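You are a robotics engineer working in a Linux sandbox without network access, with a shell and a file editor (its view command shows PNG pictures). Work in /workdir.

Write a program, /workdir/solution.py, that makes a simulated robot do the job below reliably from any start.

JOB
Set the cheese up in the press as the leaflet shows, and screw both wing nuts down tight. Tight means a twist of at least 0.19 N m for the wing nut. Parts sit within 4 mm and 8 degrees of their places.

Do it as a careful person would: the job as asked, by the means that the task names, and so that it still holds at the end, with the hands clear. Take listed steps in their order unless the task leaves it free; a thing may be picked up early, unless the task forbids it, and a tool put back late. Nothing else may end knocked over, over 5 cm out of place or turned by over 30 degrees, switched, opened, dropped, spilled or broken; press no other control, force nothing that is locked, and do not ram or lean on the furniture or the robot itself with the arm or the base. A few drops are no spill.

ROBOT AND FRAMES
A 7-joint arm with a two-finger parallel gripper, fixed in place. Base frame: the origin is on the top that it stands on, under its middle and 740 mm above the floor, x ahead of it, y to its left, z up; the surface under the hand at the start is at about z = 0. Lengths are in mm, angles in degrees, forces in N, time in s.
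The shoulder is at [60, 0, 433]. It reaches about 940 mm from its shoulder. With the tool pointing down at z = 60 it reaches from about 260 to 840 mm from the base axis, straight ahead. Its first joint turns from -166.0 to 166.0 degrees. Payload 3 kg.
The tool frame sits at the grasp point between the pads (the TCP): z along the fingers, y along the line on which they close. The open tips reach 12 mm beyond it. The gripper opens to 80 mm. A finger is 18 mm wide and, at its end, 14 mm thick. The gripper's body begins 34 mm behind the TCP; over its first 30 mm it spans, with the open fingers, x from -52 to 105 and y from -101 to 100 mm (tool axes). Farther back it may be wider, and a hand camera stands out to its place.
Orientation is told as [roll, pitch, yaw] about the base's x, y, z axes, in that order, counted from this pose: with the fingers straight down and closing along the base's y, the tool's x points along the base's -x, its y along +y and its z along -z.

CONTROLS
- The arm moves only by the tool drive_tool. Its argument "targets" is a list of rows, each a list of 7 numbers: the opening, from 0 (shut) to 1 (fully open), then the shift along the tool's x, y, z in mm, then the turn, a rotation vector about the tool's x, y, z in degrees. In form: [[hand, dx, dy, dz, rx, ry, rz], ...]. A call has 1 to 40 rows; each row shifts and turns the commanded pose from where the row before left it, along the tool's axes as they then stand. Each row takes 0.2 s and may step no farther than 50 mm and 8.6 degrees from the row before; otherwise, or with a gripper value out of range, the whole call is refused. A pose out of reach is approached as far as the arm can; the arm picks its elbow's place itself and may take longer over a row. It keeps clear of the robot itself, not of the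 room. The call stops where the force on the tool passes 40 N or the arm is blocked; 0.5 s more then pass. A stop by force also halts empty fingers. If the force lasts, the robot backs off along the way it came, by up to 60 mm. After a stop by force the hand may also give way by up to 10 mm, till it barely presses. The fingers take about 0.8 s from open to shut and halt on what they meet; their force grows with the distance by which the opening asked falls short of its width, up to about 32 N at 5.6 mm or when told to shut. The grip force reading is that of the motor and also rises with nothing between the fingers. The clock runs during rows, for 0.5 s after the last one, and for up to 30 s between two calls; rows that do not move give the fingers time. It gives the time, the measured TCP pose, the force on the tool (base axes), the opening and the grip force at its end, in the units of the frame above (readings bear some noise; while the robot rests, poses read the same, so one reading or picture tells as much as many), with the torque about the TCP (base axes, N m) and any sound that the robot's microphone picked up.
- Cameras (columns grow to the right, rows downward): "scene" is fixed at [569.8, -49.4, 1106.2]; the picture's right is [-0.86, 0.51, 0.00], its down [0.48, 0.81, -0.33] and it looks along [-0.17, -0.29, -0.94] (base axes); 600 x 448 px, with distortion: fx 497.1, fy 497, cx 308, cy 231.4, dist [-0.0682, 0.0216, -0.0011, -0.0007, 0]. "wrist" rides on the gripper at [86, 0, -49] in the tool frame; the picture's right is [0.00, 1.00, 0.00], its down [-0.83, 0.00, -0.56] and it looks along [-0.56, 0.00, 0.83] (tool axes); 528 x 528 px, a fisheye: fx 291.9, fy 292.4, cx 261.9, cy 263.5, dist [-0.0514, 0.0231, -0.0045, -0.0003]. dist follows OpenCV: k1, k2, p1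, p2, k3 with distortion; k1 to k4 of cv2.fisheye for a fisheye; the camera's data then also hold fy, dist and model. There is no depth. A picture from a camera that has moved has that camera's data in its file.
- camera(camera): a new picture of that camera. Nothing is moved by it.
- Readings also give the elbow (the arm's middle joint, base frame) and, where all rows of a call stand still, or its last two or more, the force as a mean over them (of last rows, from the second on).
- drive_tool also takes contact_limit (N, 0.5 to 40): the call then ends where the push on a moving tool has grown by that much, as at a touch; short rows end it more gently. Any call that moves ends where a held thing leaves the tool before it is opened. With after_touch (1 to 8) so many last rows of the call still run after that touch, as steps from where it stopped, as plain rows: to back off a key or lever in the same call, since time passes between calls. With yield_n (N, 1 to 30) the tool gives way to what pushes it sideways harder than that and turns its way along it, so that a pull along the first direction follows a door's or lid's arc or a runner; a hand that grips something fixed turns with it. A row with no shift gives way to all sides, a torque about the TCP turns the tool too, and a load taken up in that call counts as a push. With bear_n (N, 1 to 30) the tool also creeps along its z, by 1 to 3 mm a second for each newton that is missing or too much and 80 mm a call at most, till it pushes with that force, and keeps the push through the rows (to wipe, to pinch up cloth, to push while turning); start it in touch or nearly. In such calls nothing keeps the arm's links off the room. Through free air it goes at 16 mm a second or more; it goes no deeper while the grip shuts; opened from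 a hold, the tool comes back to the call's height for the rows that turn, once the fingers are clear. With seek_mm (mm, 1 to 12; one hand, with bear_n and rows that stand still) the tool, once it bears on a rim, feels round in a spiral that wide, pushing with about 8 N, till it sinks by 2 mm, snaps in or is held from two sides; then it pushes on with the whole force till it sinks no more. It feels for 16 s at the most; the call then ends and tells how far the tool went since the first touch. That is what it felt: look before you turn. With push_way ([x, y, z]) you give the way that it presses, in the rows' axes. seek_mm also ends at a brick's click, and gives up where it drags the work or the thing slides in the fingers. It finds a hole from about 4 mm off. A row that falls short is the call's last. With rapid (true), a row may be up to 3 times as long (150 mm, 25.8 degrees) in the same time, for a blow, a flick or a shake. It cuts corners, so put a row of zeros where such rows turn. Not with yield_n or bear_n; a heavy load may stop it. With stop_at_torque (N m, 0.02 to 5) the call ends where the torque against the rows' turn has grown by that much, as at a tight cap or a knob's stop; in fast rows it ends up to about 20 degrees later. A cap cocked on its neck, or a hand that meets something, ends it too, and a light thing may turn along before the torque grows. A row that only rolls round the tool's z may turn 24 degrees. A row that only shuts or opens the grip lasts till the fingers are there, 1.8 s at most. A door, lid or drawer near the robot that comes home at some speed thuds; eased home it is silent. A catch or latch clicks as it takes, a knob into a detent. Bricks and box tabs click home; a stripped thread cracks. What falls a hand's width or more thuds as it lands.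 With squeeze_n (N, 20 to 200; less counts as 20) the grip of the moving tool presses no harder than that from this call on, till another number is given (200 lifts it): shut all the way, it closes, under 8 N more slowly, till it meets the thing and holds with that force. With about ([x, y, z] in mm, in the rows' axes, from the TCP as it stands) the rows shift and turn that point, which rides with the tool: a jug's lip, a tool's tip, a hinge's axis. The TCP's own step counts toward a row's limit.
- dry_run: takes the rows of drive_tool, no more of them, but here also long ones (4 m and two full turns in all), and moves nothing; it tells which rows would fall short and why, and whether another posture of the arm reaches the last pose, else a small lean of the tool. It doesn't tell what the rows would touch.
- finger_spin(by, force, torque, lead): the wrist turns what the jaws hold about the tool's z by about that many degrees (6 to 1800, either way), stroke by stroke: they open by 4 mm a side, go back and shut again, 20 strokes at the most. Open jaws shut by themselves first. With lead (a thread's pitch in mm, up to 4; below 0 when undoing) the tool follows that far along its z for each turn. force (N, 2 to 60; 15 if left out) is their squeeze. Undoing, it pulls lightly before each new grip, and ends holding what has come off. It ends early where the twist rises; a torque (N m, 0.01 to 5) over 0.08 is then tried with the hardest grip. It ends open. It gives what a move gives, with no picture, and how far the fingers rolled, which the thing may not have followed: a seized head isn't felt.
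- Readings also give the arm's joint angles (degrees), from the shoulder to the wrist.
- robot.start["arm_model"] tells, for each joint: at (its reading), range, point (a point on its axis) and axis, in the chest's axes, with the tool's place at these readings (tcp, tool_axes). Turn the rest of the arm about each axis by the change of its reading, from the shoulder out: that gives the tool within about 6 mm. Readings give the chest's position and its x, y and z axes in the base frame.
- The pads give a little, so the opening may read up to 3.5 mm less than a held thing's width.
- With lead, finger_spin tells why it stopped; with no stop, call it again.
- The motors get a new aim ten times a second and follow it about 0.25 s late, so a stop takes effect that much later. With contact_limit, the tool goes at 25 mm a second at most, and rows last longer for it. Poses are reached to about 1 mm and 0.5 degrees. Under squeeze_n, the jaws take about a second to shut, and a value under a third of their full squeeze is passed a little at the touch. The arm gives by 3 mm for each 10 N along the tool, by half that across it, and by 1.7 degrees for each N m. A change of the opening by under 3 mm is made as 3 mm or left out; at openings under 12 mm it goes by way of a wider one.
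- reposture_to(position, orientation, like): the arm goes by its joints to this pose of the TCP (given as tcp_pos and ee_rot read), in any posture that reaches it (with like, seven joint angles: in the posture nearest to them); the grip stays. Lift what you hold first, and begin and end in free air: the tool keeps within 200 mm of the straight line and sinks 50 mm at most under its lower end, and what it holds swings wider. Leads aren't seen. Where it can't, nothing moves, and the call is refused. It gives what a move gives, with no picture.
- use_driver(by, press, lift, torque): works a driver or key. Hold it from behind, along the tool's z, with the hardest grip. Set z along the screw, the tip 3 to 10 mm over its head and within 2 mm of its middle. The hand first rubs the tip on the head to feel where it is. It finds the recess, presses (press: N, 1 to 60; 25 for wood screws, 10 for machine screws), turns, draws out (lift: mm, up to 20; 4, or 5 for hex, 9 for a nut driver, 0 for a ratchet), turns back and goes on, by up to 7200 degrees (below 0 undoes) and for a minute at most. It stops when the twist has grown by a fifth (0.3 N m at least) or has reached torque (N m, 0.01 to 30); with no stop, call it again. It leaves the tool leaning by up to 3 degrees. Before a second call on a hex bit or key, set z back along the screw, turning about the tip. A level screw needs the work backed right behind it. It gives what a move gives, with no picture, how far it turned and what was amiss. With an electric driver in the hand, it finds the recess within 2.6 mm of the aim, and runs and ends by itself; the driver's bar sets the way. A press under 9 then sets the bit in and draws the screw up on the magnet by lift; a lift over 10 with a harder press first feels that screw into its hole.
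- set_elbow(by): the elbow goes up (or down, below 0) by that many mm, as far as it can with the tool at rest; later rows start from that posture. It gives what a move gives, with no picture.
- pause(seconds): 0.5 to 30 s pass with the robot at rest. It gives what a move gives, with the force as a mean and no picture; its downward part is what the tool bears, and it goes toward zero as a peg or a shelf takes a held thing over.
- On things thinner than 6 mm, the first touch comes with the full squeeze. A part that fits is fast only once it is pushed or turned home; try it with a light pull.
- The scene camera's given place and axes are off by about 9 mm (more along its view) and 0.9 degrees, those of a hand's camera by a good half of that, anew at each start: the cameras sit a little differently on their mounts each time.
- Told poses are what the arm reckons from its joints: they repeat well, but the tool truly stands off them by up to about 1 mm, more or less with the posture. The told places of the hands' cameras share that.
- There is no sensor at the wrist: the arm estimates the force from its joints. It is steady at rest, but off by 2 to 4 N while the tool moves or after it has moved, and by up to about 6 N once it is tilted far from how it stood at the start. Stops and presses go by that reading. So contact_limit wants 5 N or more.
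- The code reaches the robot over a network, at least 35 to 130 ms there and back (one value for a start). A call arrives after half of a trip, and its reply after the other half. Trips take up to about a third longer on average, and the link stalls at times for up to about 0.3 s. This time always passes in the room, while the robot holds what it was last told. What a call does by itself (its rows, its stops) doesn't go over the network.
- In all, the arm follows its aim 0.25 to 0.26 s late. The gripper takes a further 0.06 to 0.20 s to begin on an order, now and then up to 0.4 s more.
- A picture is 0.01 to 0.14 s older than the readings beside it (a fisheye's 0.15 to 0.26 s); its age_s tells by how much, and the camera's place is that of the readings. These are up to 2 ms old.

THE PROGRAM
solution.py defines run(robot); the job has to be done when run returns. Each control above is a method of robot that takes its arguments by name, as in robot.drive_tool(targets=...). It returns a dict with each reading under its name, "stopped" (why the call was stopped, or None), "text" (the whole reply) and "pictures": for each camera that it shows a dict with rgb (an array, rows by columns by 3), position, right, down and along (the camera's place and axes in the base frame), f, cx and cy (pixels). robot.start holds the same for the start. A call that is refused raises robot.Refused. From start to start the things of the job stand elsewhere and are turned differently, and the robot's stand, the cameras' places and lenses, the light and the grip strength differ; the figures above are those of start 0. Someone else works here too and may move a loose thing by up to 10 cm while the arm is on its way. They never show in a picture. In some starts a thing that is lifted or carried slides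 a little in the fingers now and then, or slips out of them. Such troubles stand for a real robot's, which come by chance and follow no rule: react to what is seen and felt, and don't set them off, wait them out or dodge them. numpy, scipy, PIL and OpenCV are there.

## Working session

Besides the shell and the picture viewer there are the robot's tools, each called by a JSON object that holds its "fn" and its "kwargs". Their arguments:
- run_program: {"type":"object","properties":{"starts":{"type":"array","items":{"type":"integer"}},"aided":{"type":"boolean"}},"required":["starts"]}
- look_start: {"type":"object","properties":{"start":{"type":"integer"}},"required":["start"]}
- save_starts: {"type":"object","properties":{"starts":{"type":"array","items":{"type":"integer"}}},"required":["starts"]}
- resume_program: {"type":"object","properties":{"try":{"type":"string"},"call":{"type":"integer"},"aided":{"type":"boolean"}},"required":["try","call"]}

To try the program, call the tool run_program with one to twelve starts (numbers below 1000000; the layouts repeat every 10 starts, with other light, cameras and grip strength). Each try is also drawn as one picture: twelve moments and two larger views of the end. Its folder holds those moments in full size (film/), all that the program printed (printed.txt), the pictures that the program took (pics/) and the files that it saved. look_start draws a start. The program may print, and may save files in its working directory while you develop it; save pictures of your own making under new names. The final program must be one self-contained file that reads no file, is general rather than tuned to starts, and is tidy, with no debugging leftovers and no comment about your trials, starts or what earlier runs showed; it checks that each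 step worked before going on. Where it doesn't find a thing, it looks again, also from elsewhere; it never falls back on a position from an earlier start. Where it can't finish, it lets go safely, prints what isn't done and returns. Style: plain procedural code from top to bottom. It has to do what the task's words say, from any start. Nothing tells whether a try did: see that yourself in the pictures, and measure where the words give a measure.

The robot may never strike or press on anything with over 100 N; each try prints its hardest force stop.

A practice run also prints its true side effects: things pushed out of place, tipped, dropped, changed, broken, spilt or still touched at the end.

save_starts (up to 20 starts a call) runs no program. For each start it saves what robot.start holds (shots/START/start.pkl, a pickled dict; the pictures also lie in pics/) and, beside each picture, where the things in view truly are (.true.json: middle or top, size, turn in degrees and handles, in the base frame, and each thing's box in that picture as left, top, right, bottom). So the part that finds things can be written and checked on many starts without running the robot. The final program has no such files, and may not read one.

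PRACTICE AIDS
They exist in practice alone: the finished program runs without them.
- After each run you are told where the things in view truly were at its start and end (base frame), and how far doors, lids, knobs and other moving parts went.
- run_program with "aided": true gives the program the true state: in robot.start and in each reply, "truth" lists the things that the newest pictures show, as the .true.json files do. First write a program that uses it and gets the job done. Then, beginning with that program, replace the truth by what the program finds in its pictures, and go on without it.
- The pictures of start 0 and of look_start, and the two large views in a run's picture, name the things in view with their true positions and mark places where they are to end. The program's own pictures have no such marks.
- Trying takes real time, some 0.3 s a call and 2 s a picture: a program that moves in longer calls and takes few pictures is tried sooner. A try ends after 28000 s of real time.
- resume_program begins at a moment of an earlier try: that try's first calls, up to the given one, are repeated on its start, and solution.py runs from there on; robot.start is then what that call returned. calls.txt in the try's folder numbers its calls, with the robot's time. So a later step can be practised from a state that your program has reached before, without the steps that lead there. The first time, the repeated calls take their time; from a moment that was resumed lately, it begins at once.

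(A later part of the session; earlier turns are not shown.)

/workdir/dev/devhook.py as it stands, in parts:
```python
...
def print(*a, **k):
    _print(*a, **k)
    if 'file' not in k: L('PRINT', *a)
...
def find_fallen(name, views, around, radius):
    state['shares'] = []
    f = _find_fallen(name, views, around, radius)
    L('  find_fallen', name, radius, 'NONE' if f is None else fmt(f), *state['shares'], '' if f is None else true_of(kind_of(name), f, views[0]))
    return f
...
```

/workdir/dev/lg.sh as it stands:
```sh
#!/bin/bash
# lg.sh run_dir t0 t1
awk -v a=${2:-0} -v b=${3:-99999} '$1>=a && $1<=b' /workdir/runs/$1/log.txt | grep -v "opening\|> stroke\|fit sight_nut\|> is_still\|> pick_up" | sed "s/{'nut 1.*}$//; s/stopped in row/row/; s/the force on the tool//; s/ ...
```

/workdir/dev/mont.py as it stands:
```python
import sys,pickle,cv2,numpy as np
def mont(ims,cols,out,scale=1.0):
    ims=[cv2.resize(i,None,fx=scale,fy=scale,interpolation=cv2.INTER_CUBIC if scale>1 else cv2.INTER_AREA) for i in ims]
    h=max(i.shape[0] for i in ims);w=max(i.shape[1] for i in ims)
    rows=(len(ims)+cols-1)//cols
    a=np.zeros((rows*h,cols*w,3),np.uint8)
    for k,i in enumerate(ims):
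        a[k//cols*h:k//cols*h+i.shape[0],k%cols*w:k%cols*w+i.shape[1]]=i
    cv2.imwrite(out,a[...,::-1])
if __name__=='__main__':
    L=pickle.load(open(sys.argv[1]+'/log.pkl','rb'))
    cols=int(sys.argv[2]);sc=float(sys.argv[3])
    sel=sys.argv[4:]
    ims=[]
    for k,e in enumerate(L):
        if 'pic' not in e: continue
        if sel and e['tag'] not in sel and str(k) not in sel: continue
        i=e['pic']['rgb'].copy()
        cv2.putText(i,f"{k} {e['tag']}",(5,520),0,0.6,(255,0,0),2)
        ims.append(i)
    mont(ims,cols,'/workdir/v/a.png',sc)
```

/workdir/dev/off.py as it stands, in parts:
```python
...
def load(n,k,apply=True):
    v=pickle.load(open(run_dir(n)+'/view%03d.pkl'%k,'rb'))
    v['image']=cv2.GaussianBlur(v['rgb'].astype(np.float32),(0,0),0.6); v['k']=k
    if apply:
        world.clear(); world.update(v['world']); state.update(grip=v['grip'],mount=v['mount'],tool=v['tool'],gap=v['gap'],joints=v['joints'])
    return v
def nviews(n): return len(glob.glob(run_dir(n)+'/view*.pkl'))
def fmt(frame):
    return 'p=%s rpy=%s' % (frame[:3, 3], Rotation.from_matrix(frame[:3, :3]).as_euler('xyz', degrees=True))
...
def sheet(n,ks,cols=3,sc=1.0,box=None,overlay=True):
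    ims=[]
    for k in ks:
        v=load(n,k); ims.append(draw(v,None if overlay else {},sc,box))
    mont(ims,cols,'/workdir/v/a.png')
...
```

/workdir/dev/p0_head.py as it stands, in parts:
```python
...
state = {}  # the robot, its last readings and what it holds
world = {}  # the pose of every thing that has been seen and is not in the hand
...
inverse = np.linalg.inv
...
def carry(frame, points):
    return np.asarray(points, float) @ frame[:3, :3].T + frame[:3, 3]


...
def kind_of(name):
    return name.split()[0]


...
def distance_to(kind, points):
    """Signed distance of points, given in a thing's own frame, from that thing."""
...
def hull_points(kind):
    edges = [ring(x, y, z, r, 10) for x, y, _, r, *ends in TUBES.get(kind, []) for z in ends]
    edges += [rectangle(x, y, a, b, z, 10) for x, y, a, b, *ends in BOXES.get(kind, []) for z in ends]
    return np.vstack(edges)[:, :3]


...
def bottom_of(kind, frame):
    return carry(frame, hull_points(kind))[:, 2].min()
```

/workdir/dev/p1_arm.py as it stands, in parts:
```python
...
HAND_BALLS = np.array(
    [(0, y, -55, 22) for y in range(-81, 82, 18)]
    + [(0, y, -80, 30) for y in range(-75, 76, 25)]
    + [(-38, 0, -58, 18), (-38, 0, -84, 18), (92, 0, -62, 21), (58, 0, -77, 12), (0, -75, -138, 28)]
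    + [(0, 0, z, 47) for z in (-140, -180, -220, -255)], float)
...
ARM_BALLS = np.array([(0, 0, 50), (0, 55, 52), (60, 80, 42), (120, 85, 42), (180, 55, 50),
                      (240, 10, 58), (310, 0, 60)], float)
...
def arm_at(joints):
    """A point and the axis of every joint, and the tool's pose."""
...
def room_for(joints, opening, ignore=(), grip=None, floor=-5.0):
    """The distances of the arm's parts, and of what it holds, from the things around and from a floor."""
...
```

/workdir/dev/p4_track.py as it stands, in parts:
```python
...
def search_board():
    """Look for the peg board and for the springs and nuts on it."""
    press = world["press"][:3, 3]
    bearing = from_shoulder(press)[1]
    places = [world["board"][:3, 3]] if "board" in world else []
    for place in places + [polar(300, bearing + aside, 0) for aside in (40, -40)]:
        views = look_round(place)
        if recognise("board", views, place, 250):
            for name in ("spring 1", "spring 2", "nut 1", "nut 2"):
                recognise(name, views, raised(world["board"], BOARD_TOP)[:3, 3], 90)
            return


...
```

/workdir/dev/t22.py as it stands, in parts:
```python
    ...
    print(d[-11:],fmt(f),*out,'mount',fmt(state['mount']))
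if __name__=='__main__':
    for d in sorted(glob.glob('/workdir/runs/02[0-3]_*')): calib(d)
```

View /workdir/runs/024_start68/film.png

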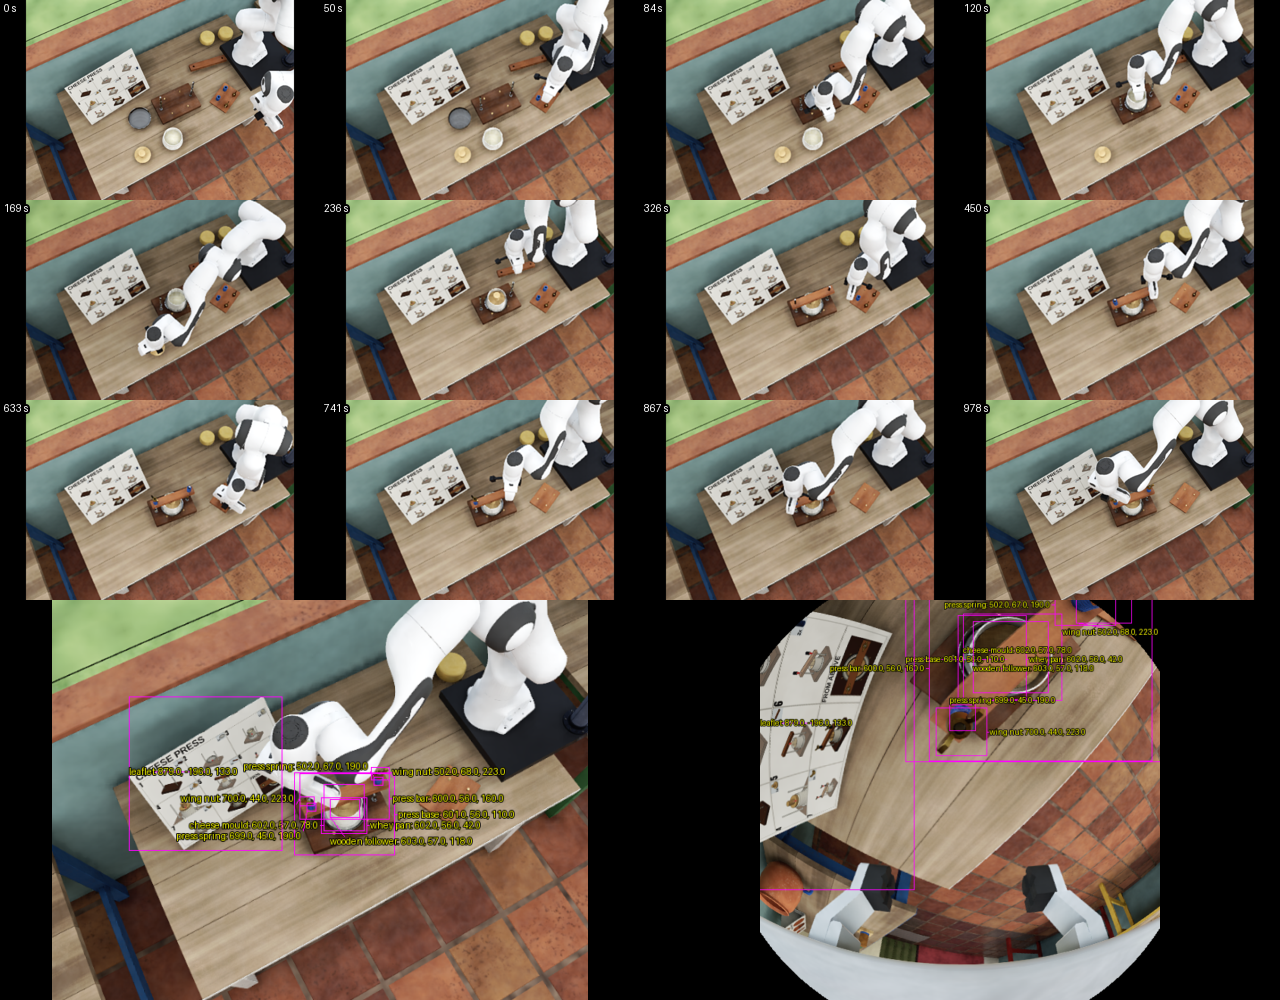

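```bash
cd /workdir/dev; cat > t27.py <<'E'
from off import *
import re
def restore(d,k):
    v=load(d,k); state.update(v['state']); return v
def report(d,t0,t1):
    ks=[(load(d,k,False)['t'],k) for k in range(nviews(d))]
    for l in open(d+'/log.txt'):
        m=re.match(r'\s*([\d.]+)\s+(.*?): p=(\[.*?\]).*gap=([\d.]+) q=(\[.*?\])',l)
        if not m or not t0<=float(m[1])<=t1: continue
        t=float(m[1]); k=max(k for tt,k in ks if tt<=t0+20); restore(d,k)
        q=np.array(eval(m[5]),float); W=dict(world)
        for n in list(world):
            if n not in('press','bar','mould','spring 1','spring 2') or np.linalg.norm((world[n]-world['press'])[:2,3])>110: del world[n]
        r=room_for(q,float(m[4]),floor=-999); i=r.argmin()
        pts,ax,tool=arm_at(q)
        print(t,m[2][:22],m[3],q.astype(int),'min %.0f ball %d'%(r.min(),i),'of',len(HAND_BALLS),'arm',r[-len(ARM_BALLS):].round(),'wrist',pts[5].round())
if __name__=='__main__':
    report('/workdir/runs/'+sys.argv[1],float(sys.argv[2]),float(sys.argv[3]))
E
python3 t27.py 024_start68 290 332; python3 t27.py 024_start63 215 256; python3 t27.py 024_start66 265 305;  python3 t27.py 024_start66 325 365; python3 t27.py 024_start69 485 545
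```

```text
293.3 travelled [254.9, 115.9, 126.6] [ 31  19  10 155 153  -7  82] min 85 ball 19 of 26 arm [206. 158. 188. 231. 288. 353. 416.] wrist [287. 201. 333.]
295.6 opening 46 [254.7, 116.0, 126.4] [ 30  19  10 155 152  -7  82] min 80 ball 19 of 26 arm [201. 154. 184. 229. 286. 351. 414.] wrist [291. 197. 333.]
299.1 drive feel_to 10 {'con [254.7, 115.2, 36.5] [ 50  38  -6 149 151   8  89] min 96 ball 19 of 26 arm [171. 122. 146. 179. 232. 297. 356.] wrist [277. 201. 241.]
300.3 opening 0 [254.7, 115.2, 36.6] [ 50  38  -6 149 151   8  89] min 96 ball 19 of 26 arm [171. 122. 146. 179. 232. 297. 356.] wrist [277. 201. 241.]
306.8 drive feel_to 13 {'con [344.2, 85.1, 26.7] [ 31  41  -1 139 134   1  91] min 11 ball 19 of 26 arm [ 91.  58.  84. 126. 177. 237. 300.] wrist [365. 175. 234.]
307.8 drive feel_to 4 {'cont [344.2, 85.0, 26.7] [ 31  41  -1 139 134   1  91] min 11 ball 19 of 26 arm [ 91.  58.  84. 126. 177. 237. 300.] wrist [365. 175. 234.]
309.0 opening 39 [344.2, 85.0, 26.6] [ 31  41  -1 139 134   1  91] min 11 ball 19 of 26 arm [ 91.  58.  84. 126. 177. 237. 300.] wrist [365. 175. 234.]
322.7 travelled [344.3, 85.7, 116.1] [ 17  16   0 170   0  -6  62] min 54 ball 16 of 26 arm [180. 199. 246. 283. 304. 331. 387.] wrist [259.  61. 324.]
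325.1 opening 46 [344.2, 85.7, 116.1] [ 17  16   0 170   0  -6  62] min 54 ball 16 of 26 arm [180. 199. 246. 283. 304. 331. 387.] wrist [259.  61. 324.]
328.8 drive feel_to 11 {'con [344.6, 84.0, 24.8] [ 16  40   0 160   0 -21  61] min 41 ball 9 of 26 arm [139. 156. 185. 201. 201. 213. 262.] wrist [264.  59. 233.]
330.0 opening 0 [344.6, 84.0, 24.9] [ 16  40   0 160   0 -21  61] min 41 ball 9 of 26 arm [139. 156. 185. 201. 201. 213. 262.] wrist [264.  59. 233.]
217.8 travelled [182.2, -222.5, 109.3] [-60  24   7 149 154  -7  44] min 87 ball 10 of 26 arm [ 89. 116. 183. 233. 265. 302. 367.] wrist [ 262. -265.  318.]
220.4 opening 65 [182.4, -222.7, 109.4] [-60  24   7 149 154  -7  44] min 87 ball 10 of 26 arm [ 89. 116. 183. 233. 265. 302. 367.] wrist [ 262. -265.  318.]
224.3 drive feel_to 11 {'con [183.2, -221.5, 18.4] [-41  42  -6 144 144   7  61] min 42 ball 32 of 26 arm [ 42.  52.  86. 122. 151. 191. 256.] wrist [ 271. -235.  223.]
226.0 opening 0 [183.3, -221.5, 18.6] [-41  42  -6 144 144   7  61] min 42 ball 32 of 26 arm [ 42.  52.  86. 122. 151. 191. 256.] wrist [ 271. -235.  223.]
232.2 drive feel_to 10 {'con [243.3, -311.8, 18.7] [-62  47  12 126 130 -11  67] min 4 ball 27 of 26 arm [ 15.  65. 115. 153. 172. 201. 265.] wrist [ 333. -319.  224.]
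233.2 drive feel_to 4 {'cont [243.8, -311.5, 18.7] [-62  47  12 126 130 -12  67] min 6 ball 28 of 26 arm [ 15.  65. 115. 153. 172. 201. 265.] wrist [ 333. -319.  224.]
234.3 opening 58 [242.1, -311.5, 19.0] [-63  47  12 127 130 -12  67] min 4 ball 28 of 26 arm [ 19.  68. 117. 155. 173. 202. 266.] wrist [ 324. -318.  222.]
245.1 travelled [220.1, -239.7, 109.6] [-61  19  12 170  27  -9  -5] min 55 ball 16 of 26 arm [165. 134. 166. 206. 253. 309. 371.] wrist [ 198. -150.  314.]
247.7 opening 65 [220.0, -239.8, 109.5] [-61  19  12 169  27  -9  -5] min 46 ball 16 of 26 arm [160. 129. 163. 205. 253. 309. 371.] wrist [ 202. -155.  315.]
251.4 drive feel_to 10 {'con [219.9, -239.3, 20.0] [-66  43  12 160  22 -23  -5] min 44 ball 9 of 26 arm [143. 105.  95. 110. 149. 204. 261.] wrist [ 195. -156.  226.]
252.9 opening 0 [219.8, -239.2, 19.8] [-66  43  13 160  22 -23  -5] min 44 ball 9 of 26 arm [140. 105.  96. 112. 149. 203. 260.] wrist [ 200. -153.  227.]
267.4 travelled [285.5, 61.7, 126.8] [ 14  19  11 154 152  -7 -83] min 173 ball 17 of 26 arm [259. 216. 237. 271. 322. 382. 441.] wrist [340. 134. 336.]
269.7 opening 46 [285.5, 61.7, 125.9] [ 14  20  11 154 152  -8 -83] min 174 ball 17 of 26 arm [258. 213. 233. 267. 317. 378. 436.] wrist [338. 133. 330.]
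273.4 drive feel_to 11 {'con [287.2, 63.0, 35.0] [ 36  38  -7 148 146   8 -71] min 125 ball 17 of 26 arm [235. 199. 221. 248. 293. 349. 404.] wrist [328. 141. 242.]
275.1 opening 0 [287.4, 63.0, 35.2] [ 36  38  -6 148 146   7 -70] min 131 ball 17 of 26 arm [241. 205. 226. 253. 296. 352. 406.] wrist [324. 146. 242.]
281.9 drive feel_to 13 {'con [376.9, 3.3, 25.2] [ 15  41   0 138 122   0 -63] min 49 ball 17 of 26 arm [172. 149. 177. 203. 236. 282. 337.] wrist [406.  93. 235.]
282.9 drive feel_to 4 {'cont [376.9, 3.2, 25.2] [ 15  41   0 138 122   0 -63] min 49 ball 17 of 26 arm [172. 149. 177. 203. 236. 282. 337.] wrist [406.  93. 235.]
283.8 opening 40 [376.9, 3.2, 25.1] [ 15  41   0 138 122   0 -63] min 49 ball 17 of 26 arm [172. 149. 177. 203. 236. 282. 337.] wrist [406.  93. 235.]
296.4 travelled [376.4, 3.0, 115.8] [  2  17  -1 167   0  -4 -90] min 34 ball 19 of 26 arm [182. 217. 270. 306. 321. 340. 395.] wrist [287.   3. 322.]
298.7 opening 46 [376.5, 3.0, 115.7] [  0  17   0 167   0  -4 -90] min 33 ball 19 of 26 arm [180. 214. 267. 303. 319. 338. 393.] wrist [287.  -0. 322.]
302.4 drive feel_to 11 {'con [374.9, 3.9, 25.9] [  1  40   0 158  -1 -18 -89] min 44 ball 19 of 26 arm [142. 181. 221. 242. 236. 236. 282.] wrist [286.   4. 231.]
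304.0 opening 0 [375.3, 4.2, 27.0] [  2  39  -1 158   0 -18 -89] min 48 ball 19 of 26 arm [140. 178. 221. 243. 239. 241. 288.] wrist [289.   3. 235.]
325.1 drive feel_to 10 {'con [645.7, -114.3, 246.9] [ -11   22    0  117    0   40 -138] min 23 ball 29 of 26 arm [203. 207. 278. 318. 342. 371. 426.] wrist [560. -97. 459.]
327.3 drive back_off 2 {'con [645.5, -114.2, 262.3] [ -11   21    0  117    0   42 -138] min 31 ball 29 of 26 arm [212. 216. 286. 325. 348. 377. 433.] wrist [559. -97. 468.]
350.7 drive feel_to 89 {'con [648.5, -235.1, 38.4] [ -21   54   -1  101    3   25 -150] min 16 ball 33 of 26 arm [ 37.  16.  59. 115. 144. 180. 240.] wrist [ 562. -202.  239.]
352.0 drive feel_to 8 {'cont [649.6, -237.7, 36.0] [ -21   54   -1  100    2   25 -150] min 15 ball 33 of 26 arm [ 41.  15.  59. 116. 147. 182. 242.] wrist [ 567. -204.  243.]
353.2 drive feel_to 7 {'cont [650.9, -238.1, 34.3] [ -21   54   -1  100    2   24 -150] min 15 ball 33 of 26 arm [ 41.  15.  59. 116. 147. 182. 242.] wrist [ 567. -204.  243.]
354.2 opening 40 [651.5, -238.9, 34.9] [ -21   54   -1  100    2   25 -150] min 15 ball 33 of 26 arm [ 41.  15.  59. 116. 147. 182. 242.] wrist [ 567. -204.  243.]
357.0 travelled [650.5, -239.4, 116.1] [ -21   43   -1  105    1   32 -149] min 46 ball 10 of 26 arm [104.  70. 129. 187. 214. 251. 309.] wrist [ 570. -205.  326.]
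359.2 opening 46 [650.5, -239.4, 116.2] [ -21   43   -1  105    1   32 -149] min 46 ball 10 of 26 arm [104.  70. 129. 187. 214. 251. 309.] wrist [ 570. -205.  326.]
362.7 drive feel_to 10 {'con [651.0, -241.4, 27.0] [ -22   56    0   98    0   26 -148] min 9 ball 33 of 26 arm [ 35.   9.  50. 106. 137. 172. 231.] wrist [ 570. -206.  232.]
363.9 opening 0 [650.3, -239.8, 26.1] [ -22   56    0   98    0   26 -148] min 9 ball 33 of 26 arm [ 35.   9.  50. 106. 137. 172. 231.] wrist [ 570. -206.  232.]
490.4 travelled [367.9, -227.6, 97.5] [ -30   28   -5  138   -4   41 -187] min 61 ball 0 of 26 arm [148. 100. 135. 184. 241. 306. 371.] wrist [ 383. -227.  321.]
493.3 opening 46 [367.7, -227.6, 97.6] [ -30   28   -5  138   -4   41 -187] min 61 ball 0 of 26 arm [148. 100. 135. 184. 241. 306. 371.] wrist [ 383. -227.  321.]
497.2 drive feel_to 10 {'con [330.1, -210.5, 17.3] [ -31   40   -4  139   -5   28 -186] min 22 ball 0 of 26 arm [106.  56.  71. 114. 173. 239. 303.] wrist [ 350. -206.  240.]
498.4 opening 0 [330.1, -210.1, 17.3] [ -31   40   -4  139   -5   28 -186] min 22 ball 0 of 26 arm [106.  56.  71. 114. 173. 239. 303.] wrist [ 350. -206.  240.]
522.2 drive feel_to 51 {'con [284.7, -232.9, 34.4] [-136   81   27  132 -126  -15 -189] min 140 ball 26 of 26 arm [320. 311. 367. 408. 447. 494. 550.] wrist [  65. -262.   80.]
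523.2 drive feel_to 8 {'cont [284.9, -232.4, 34.3] [-136   81   27  132 -126  -15 -190] min 141 ball 26 of 26 arm [320. 311. 367. 408. 447. 494. 550.] wrist [  65. -262.   80.]
524.2 opening 39 [285.1, -232.6, 34.5] [-136   81   27  132 -126  -15 -190] min 138 ball 26 of 26 arm [320. 311. 367. 408. 447. 494. 550.] wrist [  65. -262.   80.]
536.0 travelled [286.4, -230.8, 115.4] [ -46   17    0  166   -4   -3 -128] min 130 ball 10 of 26 arm [210. 163. 191. 233. 288. 352. 415.] wrist [ 222. -168.  323.]
538.4 opening 46 [286.4, -230.8, 115.6] [ -46   17    0  166   -4   -3 -128] min 130 ball 10 of 26 arm [210. 163. 191. 233. 288. 352. 415.] wrist [ 222. -168.  323.]
542.2 drive feel_to 11 {'con [290.8, -230.6, 25.7] [ -44   39   -2  156   -5  -16 -126] min 94 ball 0 of 26 arm [171. 123. 132. 155. 205. 268. 324.] wrist [ 227. -177.  235.]
544.0 opening 0 [290.9, -230.6, 25.7] [ -43   40   -2  156   -4  -16 -126] min 86 ball 0 of 26 arm [167. 119. 127. 148. 198. 260. 317.] wrist [ 228. -171.  230.]
```

```bash
cd /workdir/dev; ./lg.sh 024_start64 280 760 190 | grep -v "drive feel_to\|check_press" | head -100
```

```text
 282.9 swing off [-51.3 16. -0. 170.6 0. -6.7 53.6] [-52.4 16.1 5. 170.3 13.6 -6.3 44. ]
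 282.9 travelled: p=[242.8, -227.2, 115.9] rot=[-0.2, 0.0, -105.1] F=[-1.3, -0.6, 0.1] gap=38.9 q=[-52, 16, 5, 170, 14, -6, 44] 
 284.0 look 26 is_still_there p=[ 242.9 -227.2 116.1] rpy=[ -0.2 0. -105.2] gap 38.9
 284.0 find spring 1 140 p=[ 242.6 -234.6 0. ] rpy=[0. 0. 0.] 0.53 0.52 0.19 
 284.0 > search_for spring 1 
 287.1 travelled: p=[253.3, -248.3, 210.0] rot=[0.0, 0.1, -52.0] F=[0.2, -2.0, -1.2] gap=38.9 q=[-52, -9, -1, 171, 0, 18, 0] 
 288.1 look 27 look_round p=[ 253.3 -248.4 209.8] rpy=[ 0. 0.1 -52.2] gap 38.9
 291.1 travelled: p=[253.7, -248.5, 210.1] rot=[0.1, 0.0, 33.1] F=[-0.8, -2.0, -1.7] gap=38.9 q=[-52, -9, 0, 171, 0, 18, -85] 
 292.2 look 28 look_round p=[ 253.7 -248.6 210.1] rpy=[ 0.1 0. 32.9] gap 38.9
 295.1 swing off [ -52.1 -9. 0. 171.4 -0. 17.6 -170. ] [ -47.1 -8.9 -6. 171.3 -2.5 17.6 -168.4]
 295.1 travelled: p=[253.5, -248.8, 209.9] rot=[-0.2, -0.1, 117.8] F=[0.2, -0.2, -0.2] gap=38.9 q=[-47, -9, -6, 171, -2, 18, -168] 
 296.2 look 29 look_round p=[ 253.5 -248.7 209.8] rpy=[ -0.2 -0.1 117.8] gap 38.9
 296.2 find board 140 p=[ 282.8 -193.2 0. ] rpy=[0. 0. 0.5] 0.93 0.4 0.5 0.41 0.47 
 296.2 find_fallen spring 1 180 p=[ 243.9 -225.9 10.8] rpy=[ 0.4 -0.3 -0. ] 0.96 0.48 0.57 0.99 0.99 0.99 0.99 0.99 0.99 0.34 0.32 0.28 0.99 0.71 0.6 0.96 0.49 0.69 
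 307.0 travelled: p=[243.9, -225.6, 125.9] rot=[-0.1, 0.0, 135.2] F=[-0.3, -0.6, 0.6] gap=38.9 q=[-51, 13, 1, 172, 1, -4, -187] 
 308.1 look 30 is_still_there p=[ 243.6 -225.8 126. ] rpy=[ -0.1 0. 135.2] gap 38.9
 308.1 find spring 1 140 p=[ 242.9 -226.2 10. ] rpy=[0. 0. 0.] 1.0 0.15 
 315.2 look 31 grip p=[ 242.7 -225.5 35.7] rpy=[ -0.3 0. 135.2] gap 23.8
 315.2 fit_near sits_in_hand spring 1 p=[ 243.4 -226.3 11.3] rpy=[ -0. -0. 135.2] 0.74 change p=[-0.4 -0.4 1.3] rpy=[-0. -0. 0.] 
 318.6 > aim spring 1 
 324.2 travelled: p=[416.7, -454.8, 273.0] rot=[-0.6, 0.0, 81.9] F=[0.1, -0.9, -1.0] gap=23.5 q=[-52, 17, 0, 121, 1, 41, -134] 
 326.1 look 32 aim p=[ 417.3 -454.8 259. ] rpy=[-0.1 0. 81.4] gap 23.5
 326.1 fit_near sits_in_hand spring 1 p=[ 417.5 -455.3 234.7] rpy=[ 0.2 -0. 81.4] 0.78 change p=[ 0.6 -0.4 0.1] rpy=[-0. -0. 0.] 
 326.1 fit aim press near p=[ 346.9 -440.6 0. ] rpy=[ 0. 0. -53.4] 0.84 change p=[ 0.1 -1.2 0. ] rpy=[ 0. 0. -0.] 
 332.0 > lead_in spring 1 
 341.4 > check_seat spring 1 
 342.5 look 33 check_seat p=[ 406.3 -520. 296.7] rpy=[-0.6 0.1 81.9] gap 39.7
 342.5 fit_near check_seat spring 1 p=[ 407.4 -519.2 168.1] rpy=[ 0. 0. 81.4] 0.90 change p=[ 1.7 -0.4 -3.9] rpy=[0. 0. 0.] 
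 342.5 > grip spring 2 
 350.2 travelled: p=[323.1, -223.0, 126.1] rot=[0.1, 0.0, 117.4] F=[-0.1, -1.7, -0.7] gap=39.7 q=[-41, 16, 0, 163, -2, 2, -156] 
 351.3 look 34 is_still_there p=[ 323. -223. 126.3] rpy=[ 0.1 0. 117.4] gap 39.7
 351.3 find spring 2 140 p=[ 321.7 -222.8 10. ] rpy=[0. 0. 0.] 0.98 0.15 
 358.5 look 35 grip p=[ 322. -222.6 35.6] rpy=[ -0.2 0.2 117.9] gap 23.5
 358.5 fit_near sits_in_hand spring 2 p=[ 322.5 -223.3 11.3] rpy=[ -0. -0.1 117.9] 0.72 change p=[-0.7 -0.3 1.4] rpy=[-0. -0.1 0. ] 
 362.1 > aim spring 2 
 364.8 travelled: p=[313.8, -298.6, 273.3] rot=[-0.5, 0.5, 66.7] F=[0.3, -1.2, -1.8] gap=23.5 q=[-46, -10, -3, 158, -2, 32, -115] 
 366.7 look 36 aim p=[ 314.9 -299.2 257.3] rpy=[ 0.1 0.1 66.2] gap 23.5
 366.7 fit_near sits_in_hand spring 2 p=[ 314.9 -299.2 233.3] rpy=[ 0.3 -0.3 66.2] 0.78 change p=[ 0.7 -0. 0.3] rpy=[-0. -0.1 0. ] 
 366.7 fit aim press near p=[ 347.4 -439.6 0. ] rpy=[ 0. 0. -53.4] 0.72 change p=[-0.4 -0.2 0. ] rpy=[ 0. 0. -0.] 
 372.7 > lead_in spring 2 
 381.7 > check_seat spring 2 
 382.8 look 37 check_seat p=[ 287.1 -359.2 296.6] rpy=[-0.5 0.4 66.5] gap 39.4
 382.8 fit_near check_seat spring 2 p=[ 289.1 -358.4 170.1] rpy=[ 0. 0. 66.5] 0.82 change p=[ 1.3 -0.9 -1.9] rpy=[0. 0. 0.] 
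 382.8 > grip nut 1 
 397.3 travelled: p=[236.8, -158.2, 116.2] rot=[0.0, 0.3, -179.6] F=[1.1, -1.2, -0.1] gap=39.4 q=[-41, 22, 8, 153, 154, -6, -9] 
 398.4 look 38 is_still_there p=[ 236.9 -158.3 116. ] rpy=[ -0.1 0.3 -179.5] gap 39.4
 398.4 find nut 1 140 p=[ 236. -158.5 10. ] rpy=[0. 0. 0.5] 0.85 
 405.7 > set_aside 
 409.3 PRINT Mishap: the nut slipped out of the fingers.
 409.3 > back_off 
 414.6 drive back_off 7 {'contact_limit': 20}: p=[183.3, -227.4, 104.1] rot=[0.3, -0.2, -179.2] F=[-0.1, -0.6, -0.6] gap=15.9 q=[-48, 23, 4, 156, 117, -2, 18] 
 414.6 > search_for nut 1 
 422.4 travelled: p=[210.1, -277.2, 210.3] rot=[0.4, 0.0, -61.3] F=[-0.1, -0.4, 1.3] gap=15.9 q=[-60, -9, -2, 171, 0, 18, 0] 
 423.5 look 39 look_round p=[ 210.3 -276.9 210. ] rpy=[ 0.3 0. -61.3] gap 15.9
 426.4 travelled: p=[210.1, -276.9, 209.7] rot=[0.0, -0.2, 23.7] F=[-0.1, -0.6, -1.5] gap=15.9 q=[-57, -9, -6, 171, -2, 18, -84] 
 427.5 look 40 look_round p=[ 210.1 -276.9 209.7] rpy=[-0. -0.2 23.6] gap 15.9
 430.5 travelled: p=[210.1, -276.9, 209.7] rot=[0.0, 0.1, 108.7] F=[-0.3, -0.3, -0.1] gap=15.9 q=[-62, -9, 1, 171, 0, 17, -170] 
 431.6 look 41 look_round p=[ 210.1 -276.9 209.7] rpy=[ 0. 0.1 108.6] gap 15.9
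 431.6 find board 140 p=[ 282.8 -192.8 0. ] rpy=[0. 0. 0.6] 0.88 0.47 0.42 0.42 0.35 
 431.6 find_fallen nut 1 180 NONE 1.0 1.0 1.0 1.0 1.0 1.0 1.0 
 454.8 travelled: p=[232.8, -263.9, 209.8] rot=[-0.1, 0.2, -57.2] F=[-0.8, 0.1, -0.2] gap=15.9 q=[-57, -9, 0, 171, 0, 18, 1] 
 455.9 look 42 look_round p=[ 232.7 -263.8 209.8] rpy=[ -0.1 0.2 -57. ] gap 15.9
 458.9 travelled: p=[232.8, -263.7, 209.6] rot=[0.2, 0.0, 28.2] F=[-0.6, -0.1, -0.4] gap=15.9 q=[-55, -9, -2, 171, -1, 18, -84] 
 459.9 look 43 look_round p=[ 232.8 -263.7 209.6] rpy=[ 0.2 0. 28.2] gap 15.9
 462.9 travelled: p=[232.7, -263.8, 209.7] rot=[-0.1, 0.0, 113.1] F=[-0.4, 0.1, 0.7] gap=15.9 q=[-52, -9, -6, 171, -2, 18, -168] 
 464.0 look 44 look_round p=[ 232.6 -263.9 209.7] rpy=[ -0.1 -0.1 113. ] gap 15.9
 464.0 find board 140 p=[ 283. -192.9 0. ] rpy=[0. 0. 0.6] 0.9 0.47 0.49 0.4 
 464.0 find_fallen nut 1 180 NONE 1.0 1.0 1.0 1.0 1.0 0.99 
 487.2 travelled: p=[-37.4, -299.5, 209.6] rot=[0.2, -0.2, -108.1] F=[0.2, -0.1, 1.1] gap=15.9 q=[-107, -9, -1, 172, 0, 17, 0] 
 488.3 look 45 look_round p=[ -37.3 -299.6 209.6] rpy=[ 0.2 -0.2 -108. ] gap 15.9
 491.2 travelled: p=[-37.0, -299.8, 210.5] rot=[0.0, -0.2, -22.9] F=[0.2, -1.5, -1.0] gap=15.9 q=[-105, -9, -4, 171, -1, 18, -84] 
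 492.4 look 46 look_round p=[ -37.2 -299.7 210.3] rpy=[ -0. -0.1 -23. ] gap 15.9
 495.3 travelled: p=[-37.0, -299.8, 210.1] rot=[-0.1, 0.1, 62.0] F=[-0.8, -1.1, 0.4] gap=15.9 q=[-105, -9, -3, 171, -1, 17, -169] 
 496.4 look 47 look_round p=[ -37. -299.8 210.1] rpy=[-0.1 0.1 61.9] gap 15.9
 496.4 find_fallen nut 1 180 NONE 
 518.3 travelled: p=[333.7, -418.4, 209.8] rot=[-0.2, 0.2, -56.9] F=[-0.8, -1.2, -1.1] gap=15.9 q=[-56, 15, -1, 137, 0, 28, 0] 
 519.4 look 48 look_round p=[ 333.5 -418.4 209.9] rpy=[ -0.1 0.2 -56.8] gap 15.9
 522.3 travelled: p=[333.7, -418.4, 209.9] rot=[0.1, 0.1, 28.5] F=[0.6, -1.0, -0.5] gap=15.9 q=[-56, 15, 0, 137, 0, 28, -85] 
 523.4 look 49 look_round p=[ 333.8 -418.4 210. ] rpy=[ 0.1 0.1 28.3] gap 15.9
 526.3 travelled: p=[333.7, -418.1, 209.9] rot=[0.0, 0.1, 113.1] F=[-1.0, -1.4, -1.4] gap=15.9 q=[-57, 15, 0, 138, 0, 28, -170] 
 527.4 look 50 look_round p=[ 333.9 -418.1 210. ] rpy=[ -0. 0.1 113. ] gap 15.9
 527.4 find_fallen nut 1 180 NONE 
 548.3 travelled: p=[373.2, -31.5, 210.2] rot=[0.1, 0.1, -5.8] F=[-0.5, -1.3, 1.0] gap=15.9 q=[-8, -9, 2, 171, 1, 18, -1] 
 549.4 look 51 look_round p=[373.3 -31.6 210.1] rpy=[ 0.1 0.1 -5.7] gap 15.9
 552.3 travelled: p=[373.5, -30.6, 209.8] rot=[-0.1, 0.1, 79.5] F=[-1.1, -1.7, -1.1] gap=15.9 q=[-5, -9, -1, 171, 0, 17, -85] 
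 553.4 look 52 look_round p=[373.5 -30.6 209.8] rpy=[-0.1 0.1 79.4] gap 15.9
 556.3 travelled: p=[373.4, -30.8, 209.7] rot=[0.1, 0.2, 164.4] F=[0.5, 0.1, -0.6] gap=15.9 q=[-2, -9, -4, 172, -3, 17, -168] 
 557.4 look 53 look_round p=[373.4 -30.8 209.7] rpy=[ 0.1 0.2 164.4] gap 15.9
 557.4 find board 140 p=[ 283.1 -194.7 0. ] rpy=[0. 0. 0.6] 0.94 0.35 0.6 0.43 
 557.4 find_fallen nut 1 180 NONE 0.95 0.96 0.95 0.95 
 582.2 swing off [-85.4 0.9 -0. 135.5 -0. 43.7 -0. ] [-57.4 1.1 -28.2 135.2 0.9 44. -0.6]
 584.7 travelled: p=[99.6, -498.4, 210.2] rot=[0.0, 0.0, -85.4] F=[0.6, -0.1, 0.0] gap=15.9 q=[-84, 15, -2, 138, 1, 28, -1] 
 585.8 look 54 look_round p=[ 99.8 -498.4 210.3] rpy=[ 0.1 0. -85.4] gap 15.9
 588.7 travelled: p=[100.2, -499.1, 209.9] rot=[0.2, -0.1, -0.3] F=[0.0, 0.0, -0.7] gap=15.9 q=[-84, 15, -1, 137, 1, 28, -86] 
 589.8 look 55 look_round p=[ 100.1 -499.1 209.8] rpy=[ 0.2 -0.1 -0.4] gap 15.9
 592.7 travelled: p=[99.5, -498.5, 210.0] rot=[0.0, -0.1, 84.7] F=[1.1, -1.1, -2.3] gap=15.9 q=[-85, 15, 0, 137, 0, 28, -170] 
 593.8 look 56 look_round p=[ 99.6 -498.5 210. ] rpy=[-0. -0.1 84.6] gap 15.9
 593.8 find_fallen nut 1 180 NONE 
 617.1 travelled: p=[501.3, -235.1, 209.9] rot=[0.1, 0.1, -28.3] F=[-0.6, 0.1, -0.3] gap=15.9 q=[-27, 15, -1, 138, 1, 28, 0] 
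 618.2 look 57 look_round p=[ 501. -235.6 209.9] rpy=[ 0.2 0.1 -28.2] gap 15.9
```

View /workdir/runs/024_start64/film.png

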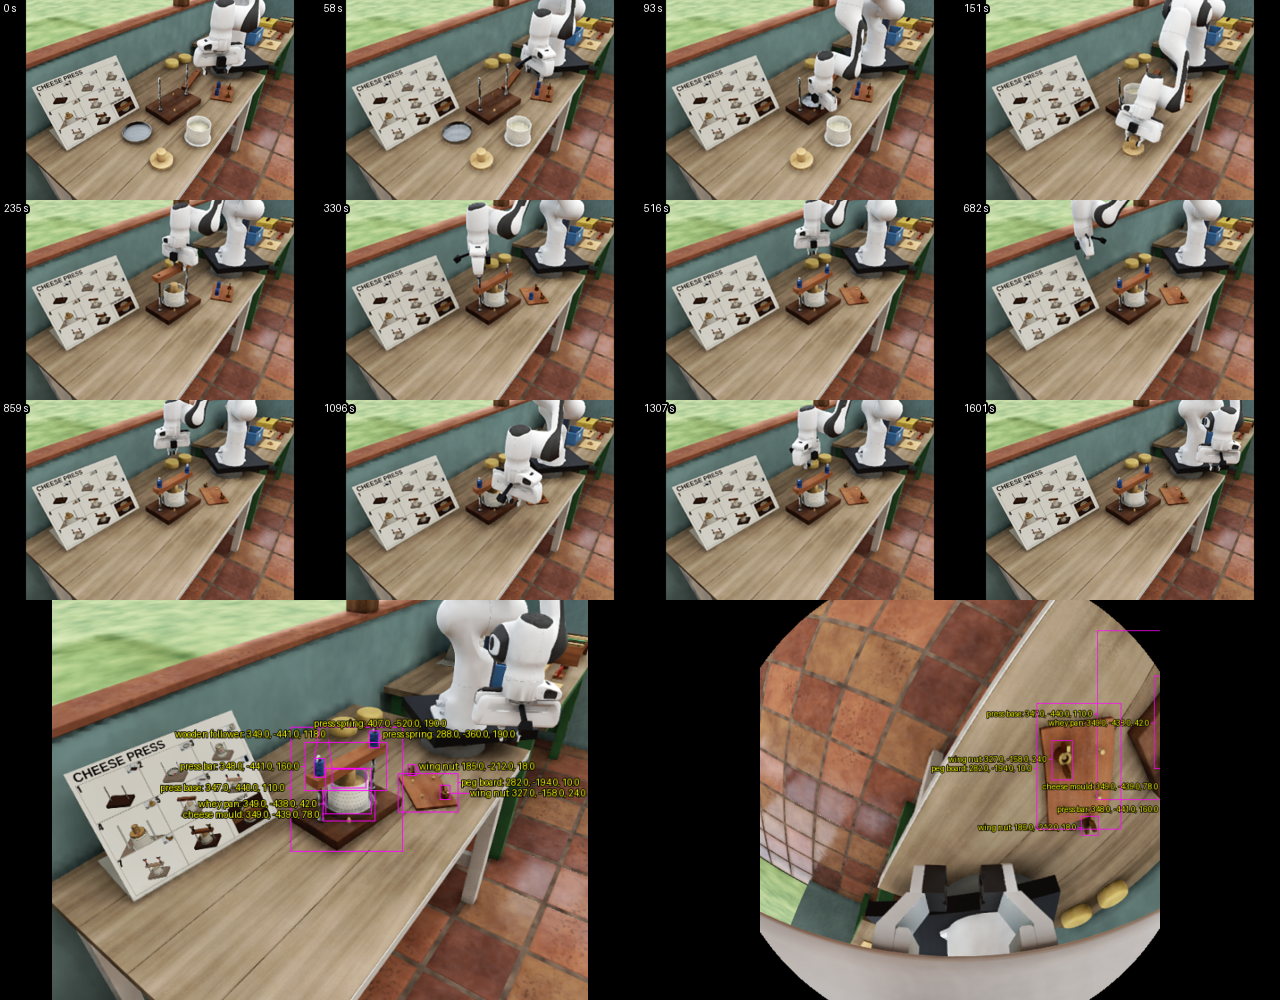

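```bash
cd /workdir/dev; awk '($1>=245 && $1<=283) || ($1>=397 && $1<=415)' ../runs/024_start64/log.txt | sed "s/{'nut 1.*}$//; s/  */ /g" | cut -c1-230; cat > t28.py <<'E'
from off import *
import off
from t27 import restore
d='/workdir/runs/024_start64'
V=[load(d,k) for k in (39,40,41)]; restore(d,42)
_is_free=is_free
def is_free2(n,f):
    body = carry(f, hull_points(kind_of(n)) * 0.86 + (0, 0, 3))
    print(fmt(f),{m:round(distance_to(kind_of(m),carry(inverse(w),body)).min(),1) for m,w in world.items() if distance_to(kind_of(m),carry(inverse(w),body)).min()<10}, bottom_of('nut',f))
    return _is_free(n,f)
off.is_free=is_free2
print(find_fallen('nut 1',V,state['lost']['nut 1'],180))
sheet(d,[38,39,40,41],2,1.5)
E
python3 t28.py
```

```text
 257.8 travelled: p=[214.0, -139.4, 125.9] rot=[0.3, 0.2, 135.0] F=[-0.6, -1.4, 0.3] T=[0.26, -0.33, 0.1] gap=57.7 q=[-38, 18, 5, 158, 157, -5, 35] 
 257.8 > is_still_there spring 1 
 258.9 look 25 is_still_there p=[ 214. -139.5 125.8] rpy=[ 0.2 0.1 135.1] gap 57.7
 258.9 find spring 1 140 p=[ 213.4 -138.6 10. ] rpy=[0. 0. 0.] 1.0 0.16 
 260.2 opening 46: p=[214.0, -139.5, 125.8] rot=[0.2, 0.1, 135.1] F=[-0.6, -1.5, 0.3] T=[0.27, -0.33, 0.09] gap=46.7 q=[-38, 18, 5, 158, 157, -5, 35] 
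 264.0 drive feel_to 11 {'contact_limit': 7.0}: p=[213.7, -137.7, 35.5] rot=[0.2, 0.1, 135.1] F=[0.1, -0.3, 0.2] T=[0.16, -0.07, 0.06] gap=46.7 q=[-16, 38, -10, 153, 149, 12, 52] 
 265.7 opening 0: p=[213.7, -137.7, 35.6] rot=[0.2, 0.1, 135.1] F=[0.2, -0.4, 0.5] T=[0.15, -0.06, 0.05] gap=23.8 q=[-16, 38, -10, 153, 149, 12, 52] 
 265.7 > set_aside 
 269.3 > set_down 38.0 
 270.3 drive feel_to 13 {'contact_limit': 7.0}: p=[243.1, -227.0, 53.4] rot=[0.1, 0.1, 135.1] F=[0.4, 1.0, -1.7] T=[0.06, -0.05, 0.11] gap=22.9 q=[-38, 35, 1, 144, 127, -1, 61] stopped in row 2: the force on the tool changed by as
 271.4 drive feel_to 13 {'contact_limit': 7.0}: p=[243.0, -226.8, 53.1] rot=[0.1, 0.0, 135.1] F=[0.3, 0.6, -1.7] T=[0.22, -0.03, 0.12] gap=22.9 q=[-38, 35, 1, 144, 127, -1, 61] stopped in row 2: the force on the tool changed by as
 272.4 opening 39: p=[243.0, -226.9, 53.1] rot=[0.1, 0.1, 135.1] F=[0.2, 0.1, -1.8] T=[0.21, -0.03, 0.14] gap=38.9 q=[-38, 35, 1, 144, 127, -1, 61] 
 274.4 > grip spring 1 
 282.9 swing off [-51.3 16. -0. 170.6 0. -6.7 53.6] [-52.4 16.1 5. 170.3 13.6 -6.3 44. ]
 282.9 travelled: p=[242.8, -227.2, 115.9] rot=[-0.2, 0.0, -105.1] F=[-1.3, -0.6, 0.1] T=[0.21, -0.28, 0.03] gap=38.9 q=[-52, 16, 5, 170, 14, -6, 44] 
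 282.9 > is_still_there spring 1 
 397.3 travelled: p=[236.8, -158.2, 116.2] rot=[0.0, 0.3, -179.6] F=[1.1, -1.2, -0.1] T=[0.25, 0.04, 0.01] gap=39.4 q=[-41, 22, 8, 153, 154, -6, -9] 
 397.3 > is_still_there nut 1 
 398.4 look 38 is_still_there p=[ 236.9 -158.3 116. ] rpy=[ -0.1 0.3 -179.5] gap 39.4
 398.4 find nut 1 140 p=[ 236. -158.5 10. ] rpy=[0. 0. 0.5] 0.85 
 400.2 opening 43: p=[237.0, -158.3, 116.0] rot=[-0.2, -0.2, -179.5] F=[1.1, -0.8, -0.4] T=[0.2, -0.07, 0.07] gap=43.5 q=[-42, 22, 8, 152, 154, -7, -9] 
 403.8 drive feel_to 10 {'contact_limit': 7.0}: p=[234.7, -158.3, 25.7] rot=[0.3, -0.2, -179.2] F=[0.4, 0.3, 0.1] T=[0.03, 0.01, 0.08] gap=43.5 q=[-20, 40, -8, 147, 147, 8, 6] 
 405.7 opening 0: p=[235.3, -158.4, 25.9] rot=[0.3, -0.2, -179.2] F=[-0.6, 0.7, 0.0] T=[0.04, -0.12, 0.1] gap=20.6 q=[-20, 40, -8, 147, 147, 8, 6] 
 405.7 > set_aside 
 409.3 PRINT Mishap: the nut slipped out of the fingers.
 409.3 > back_off 
 411.6 opening 16: p=[182.9, -227.5, 43.8] rot=[0.3, -0.2, -179.2] F=[-1.1, -0.5, 0.7] T=[0.22, -0.33, 0.01] gap=15.9 q=[-34, 37, -10, 149, 132, 7, 5] 
 414.6 drive back_off 7 {'contact_limit': 20}: p=[183.3, -227.4, 104.1] rot=[0.3, -0.2, -179.2] F=[-0.1, -0.6, -0.6] T=[0.21, -0.17, 0.01] gap=15.9 q=[-48, 23, 4, 156, 117, -2, 18] 
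 414.6 > search_for nut 1 
p=[ 327.01 -157.4    11.1 ] rpy=[ 0.33 -0.02  1.07] {'board': np.float64(4.0), 'nut 2': np.float64(-2.0)} 11.0392841069932
p=[ 327.02 -157.39   11.09] rpy=[ 0.35 -0.02  1.07] {'board': np.float64(4.0), 'nut 2': np.float64(-2.0)} 11.021852301859306
p=[ 327.02 -157.4    11.09] rpy=[ 0.34 -0.01  1.1 ] {'board': np.float64(4.0), 'nut 2': np.float64(-2.0)} 11.030375413910614
p=[ 327.02 -157.39   11.09] rpy=[ 0.36 -0.03  1.08] {'board': np.float64(4.0), 'nut 2': np.float64(-2.0)} 11.020427703697733
p=[ 327.01 -157.4    11.1 ] rpy=[ 0.33 -0.02  1.07] {'board': np.float64(4.0), 'nut 2': np.float64(-2.0)} 11.038200609927825
p=[ 327.02 -157.39   11.09] rpy=[ 0.35 -0.02  1.08] {'board': np.float64(4.0), 'nut 2': np.float64(-2.0)} 11.028849754698374
p=[ 327.   -157.41   11.11] rpy=[0.32 0.05 1.11] {'board': np.float64(4.1), 'nut 2': np.float64(-2.0)} 11.051738050508499
None
```

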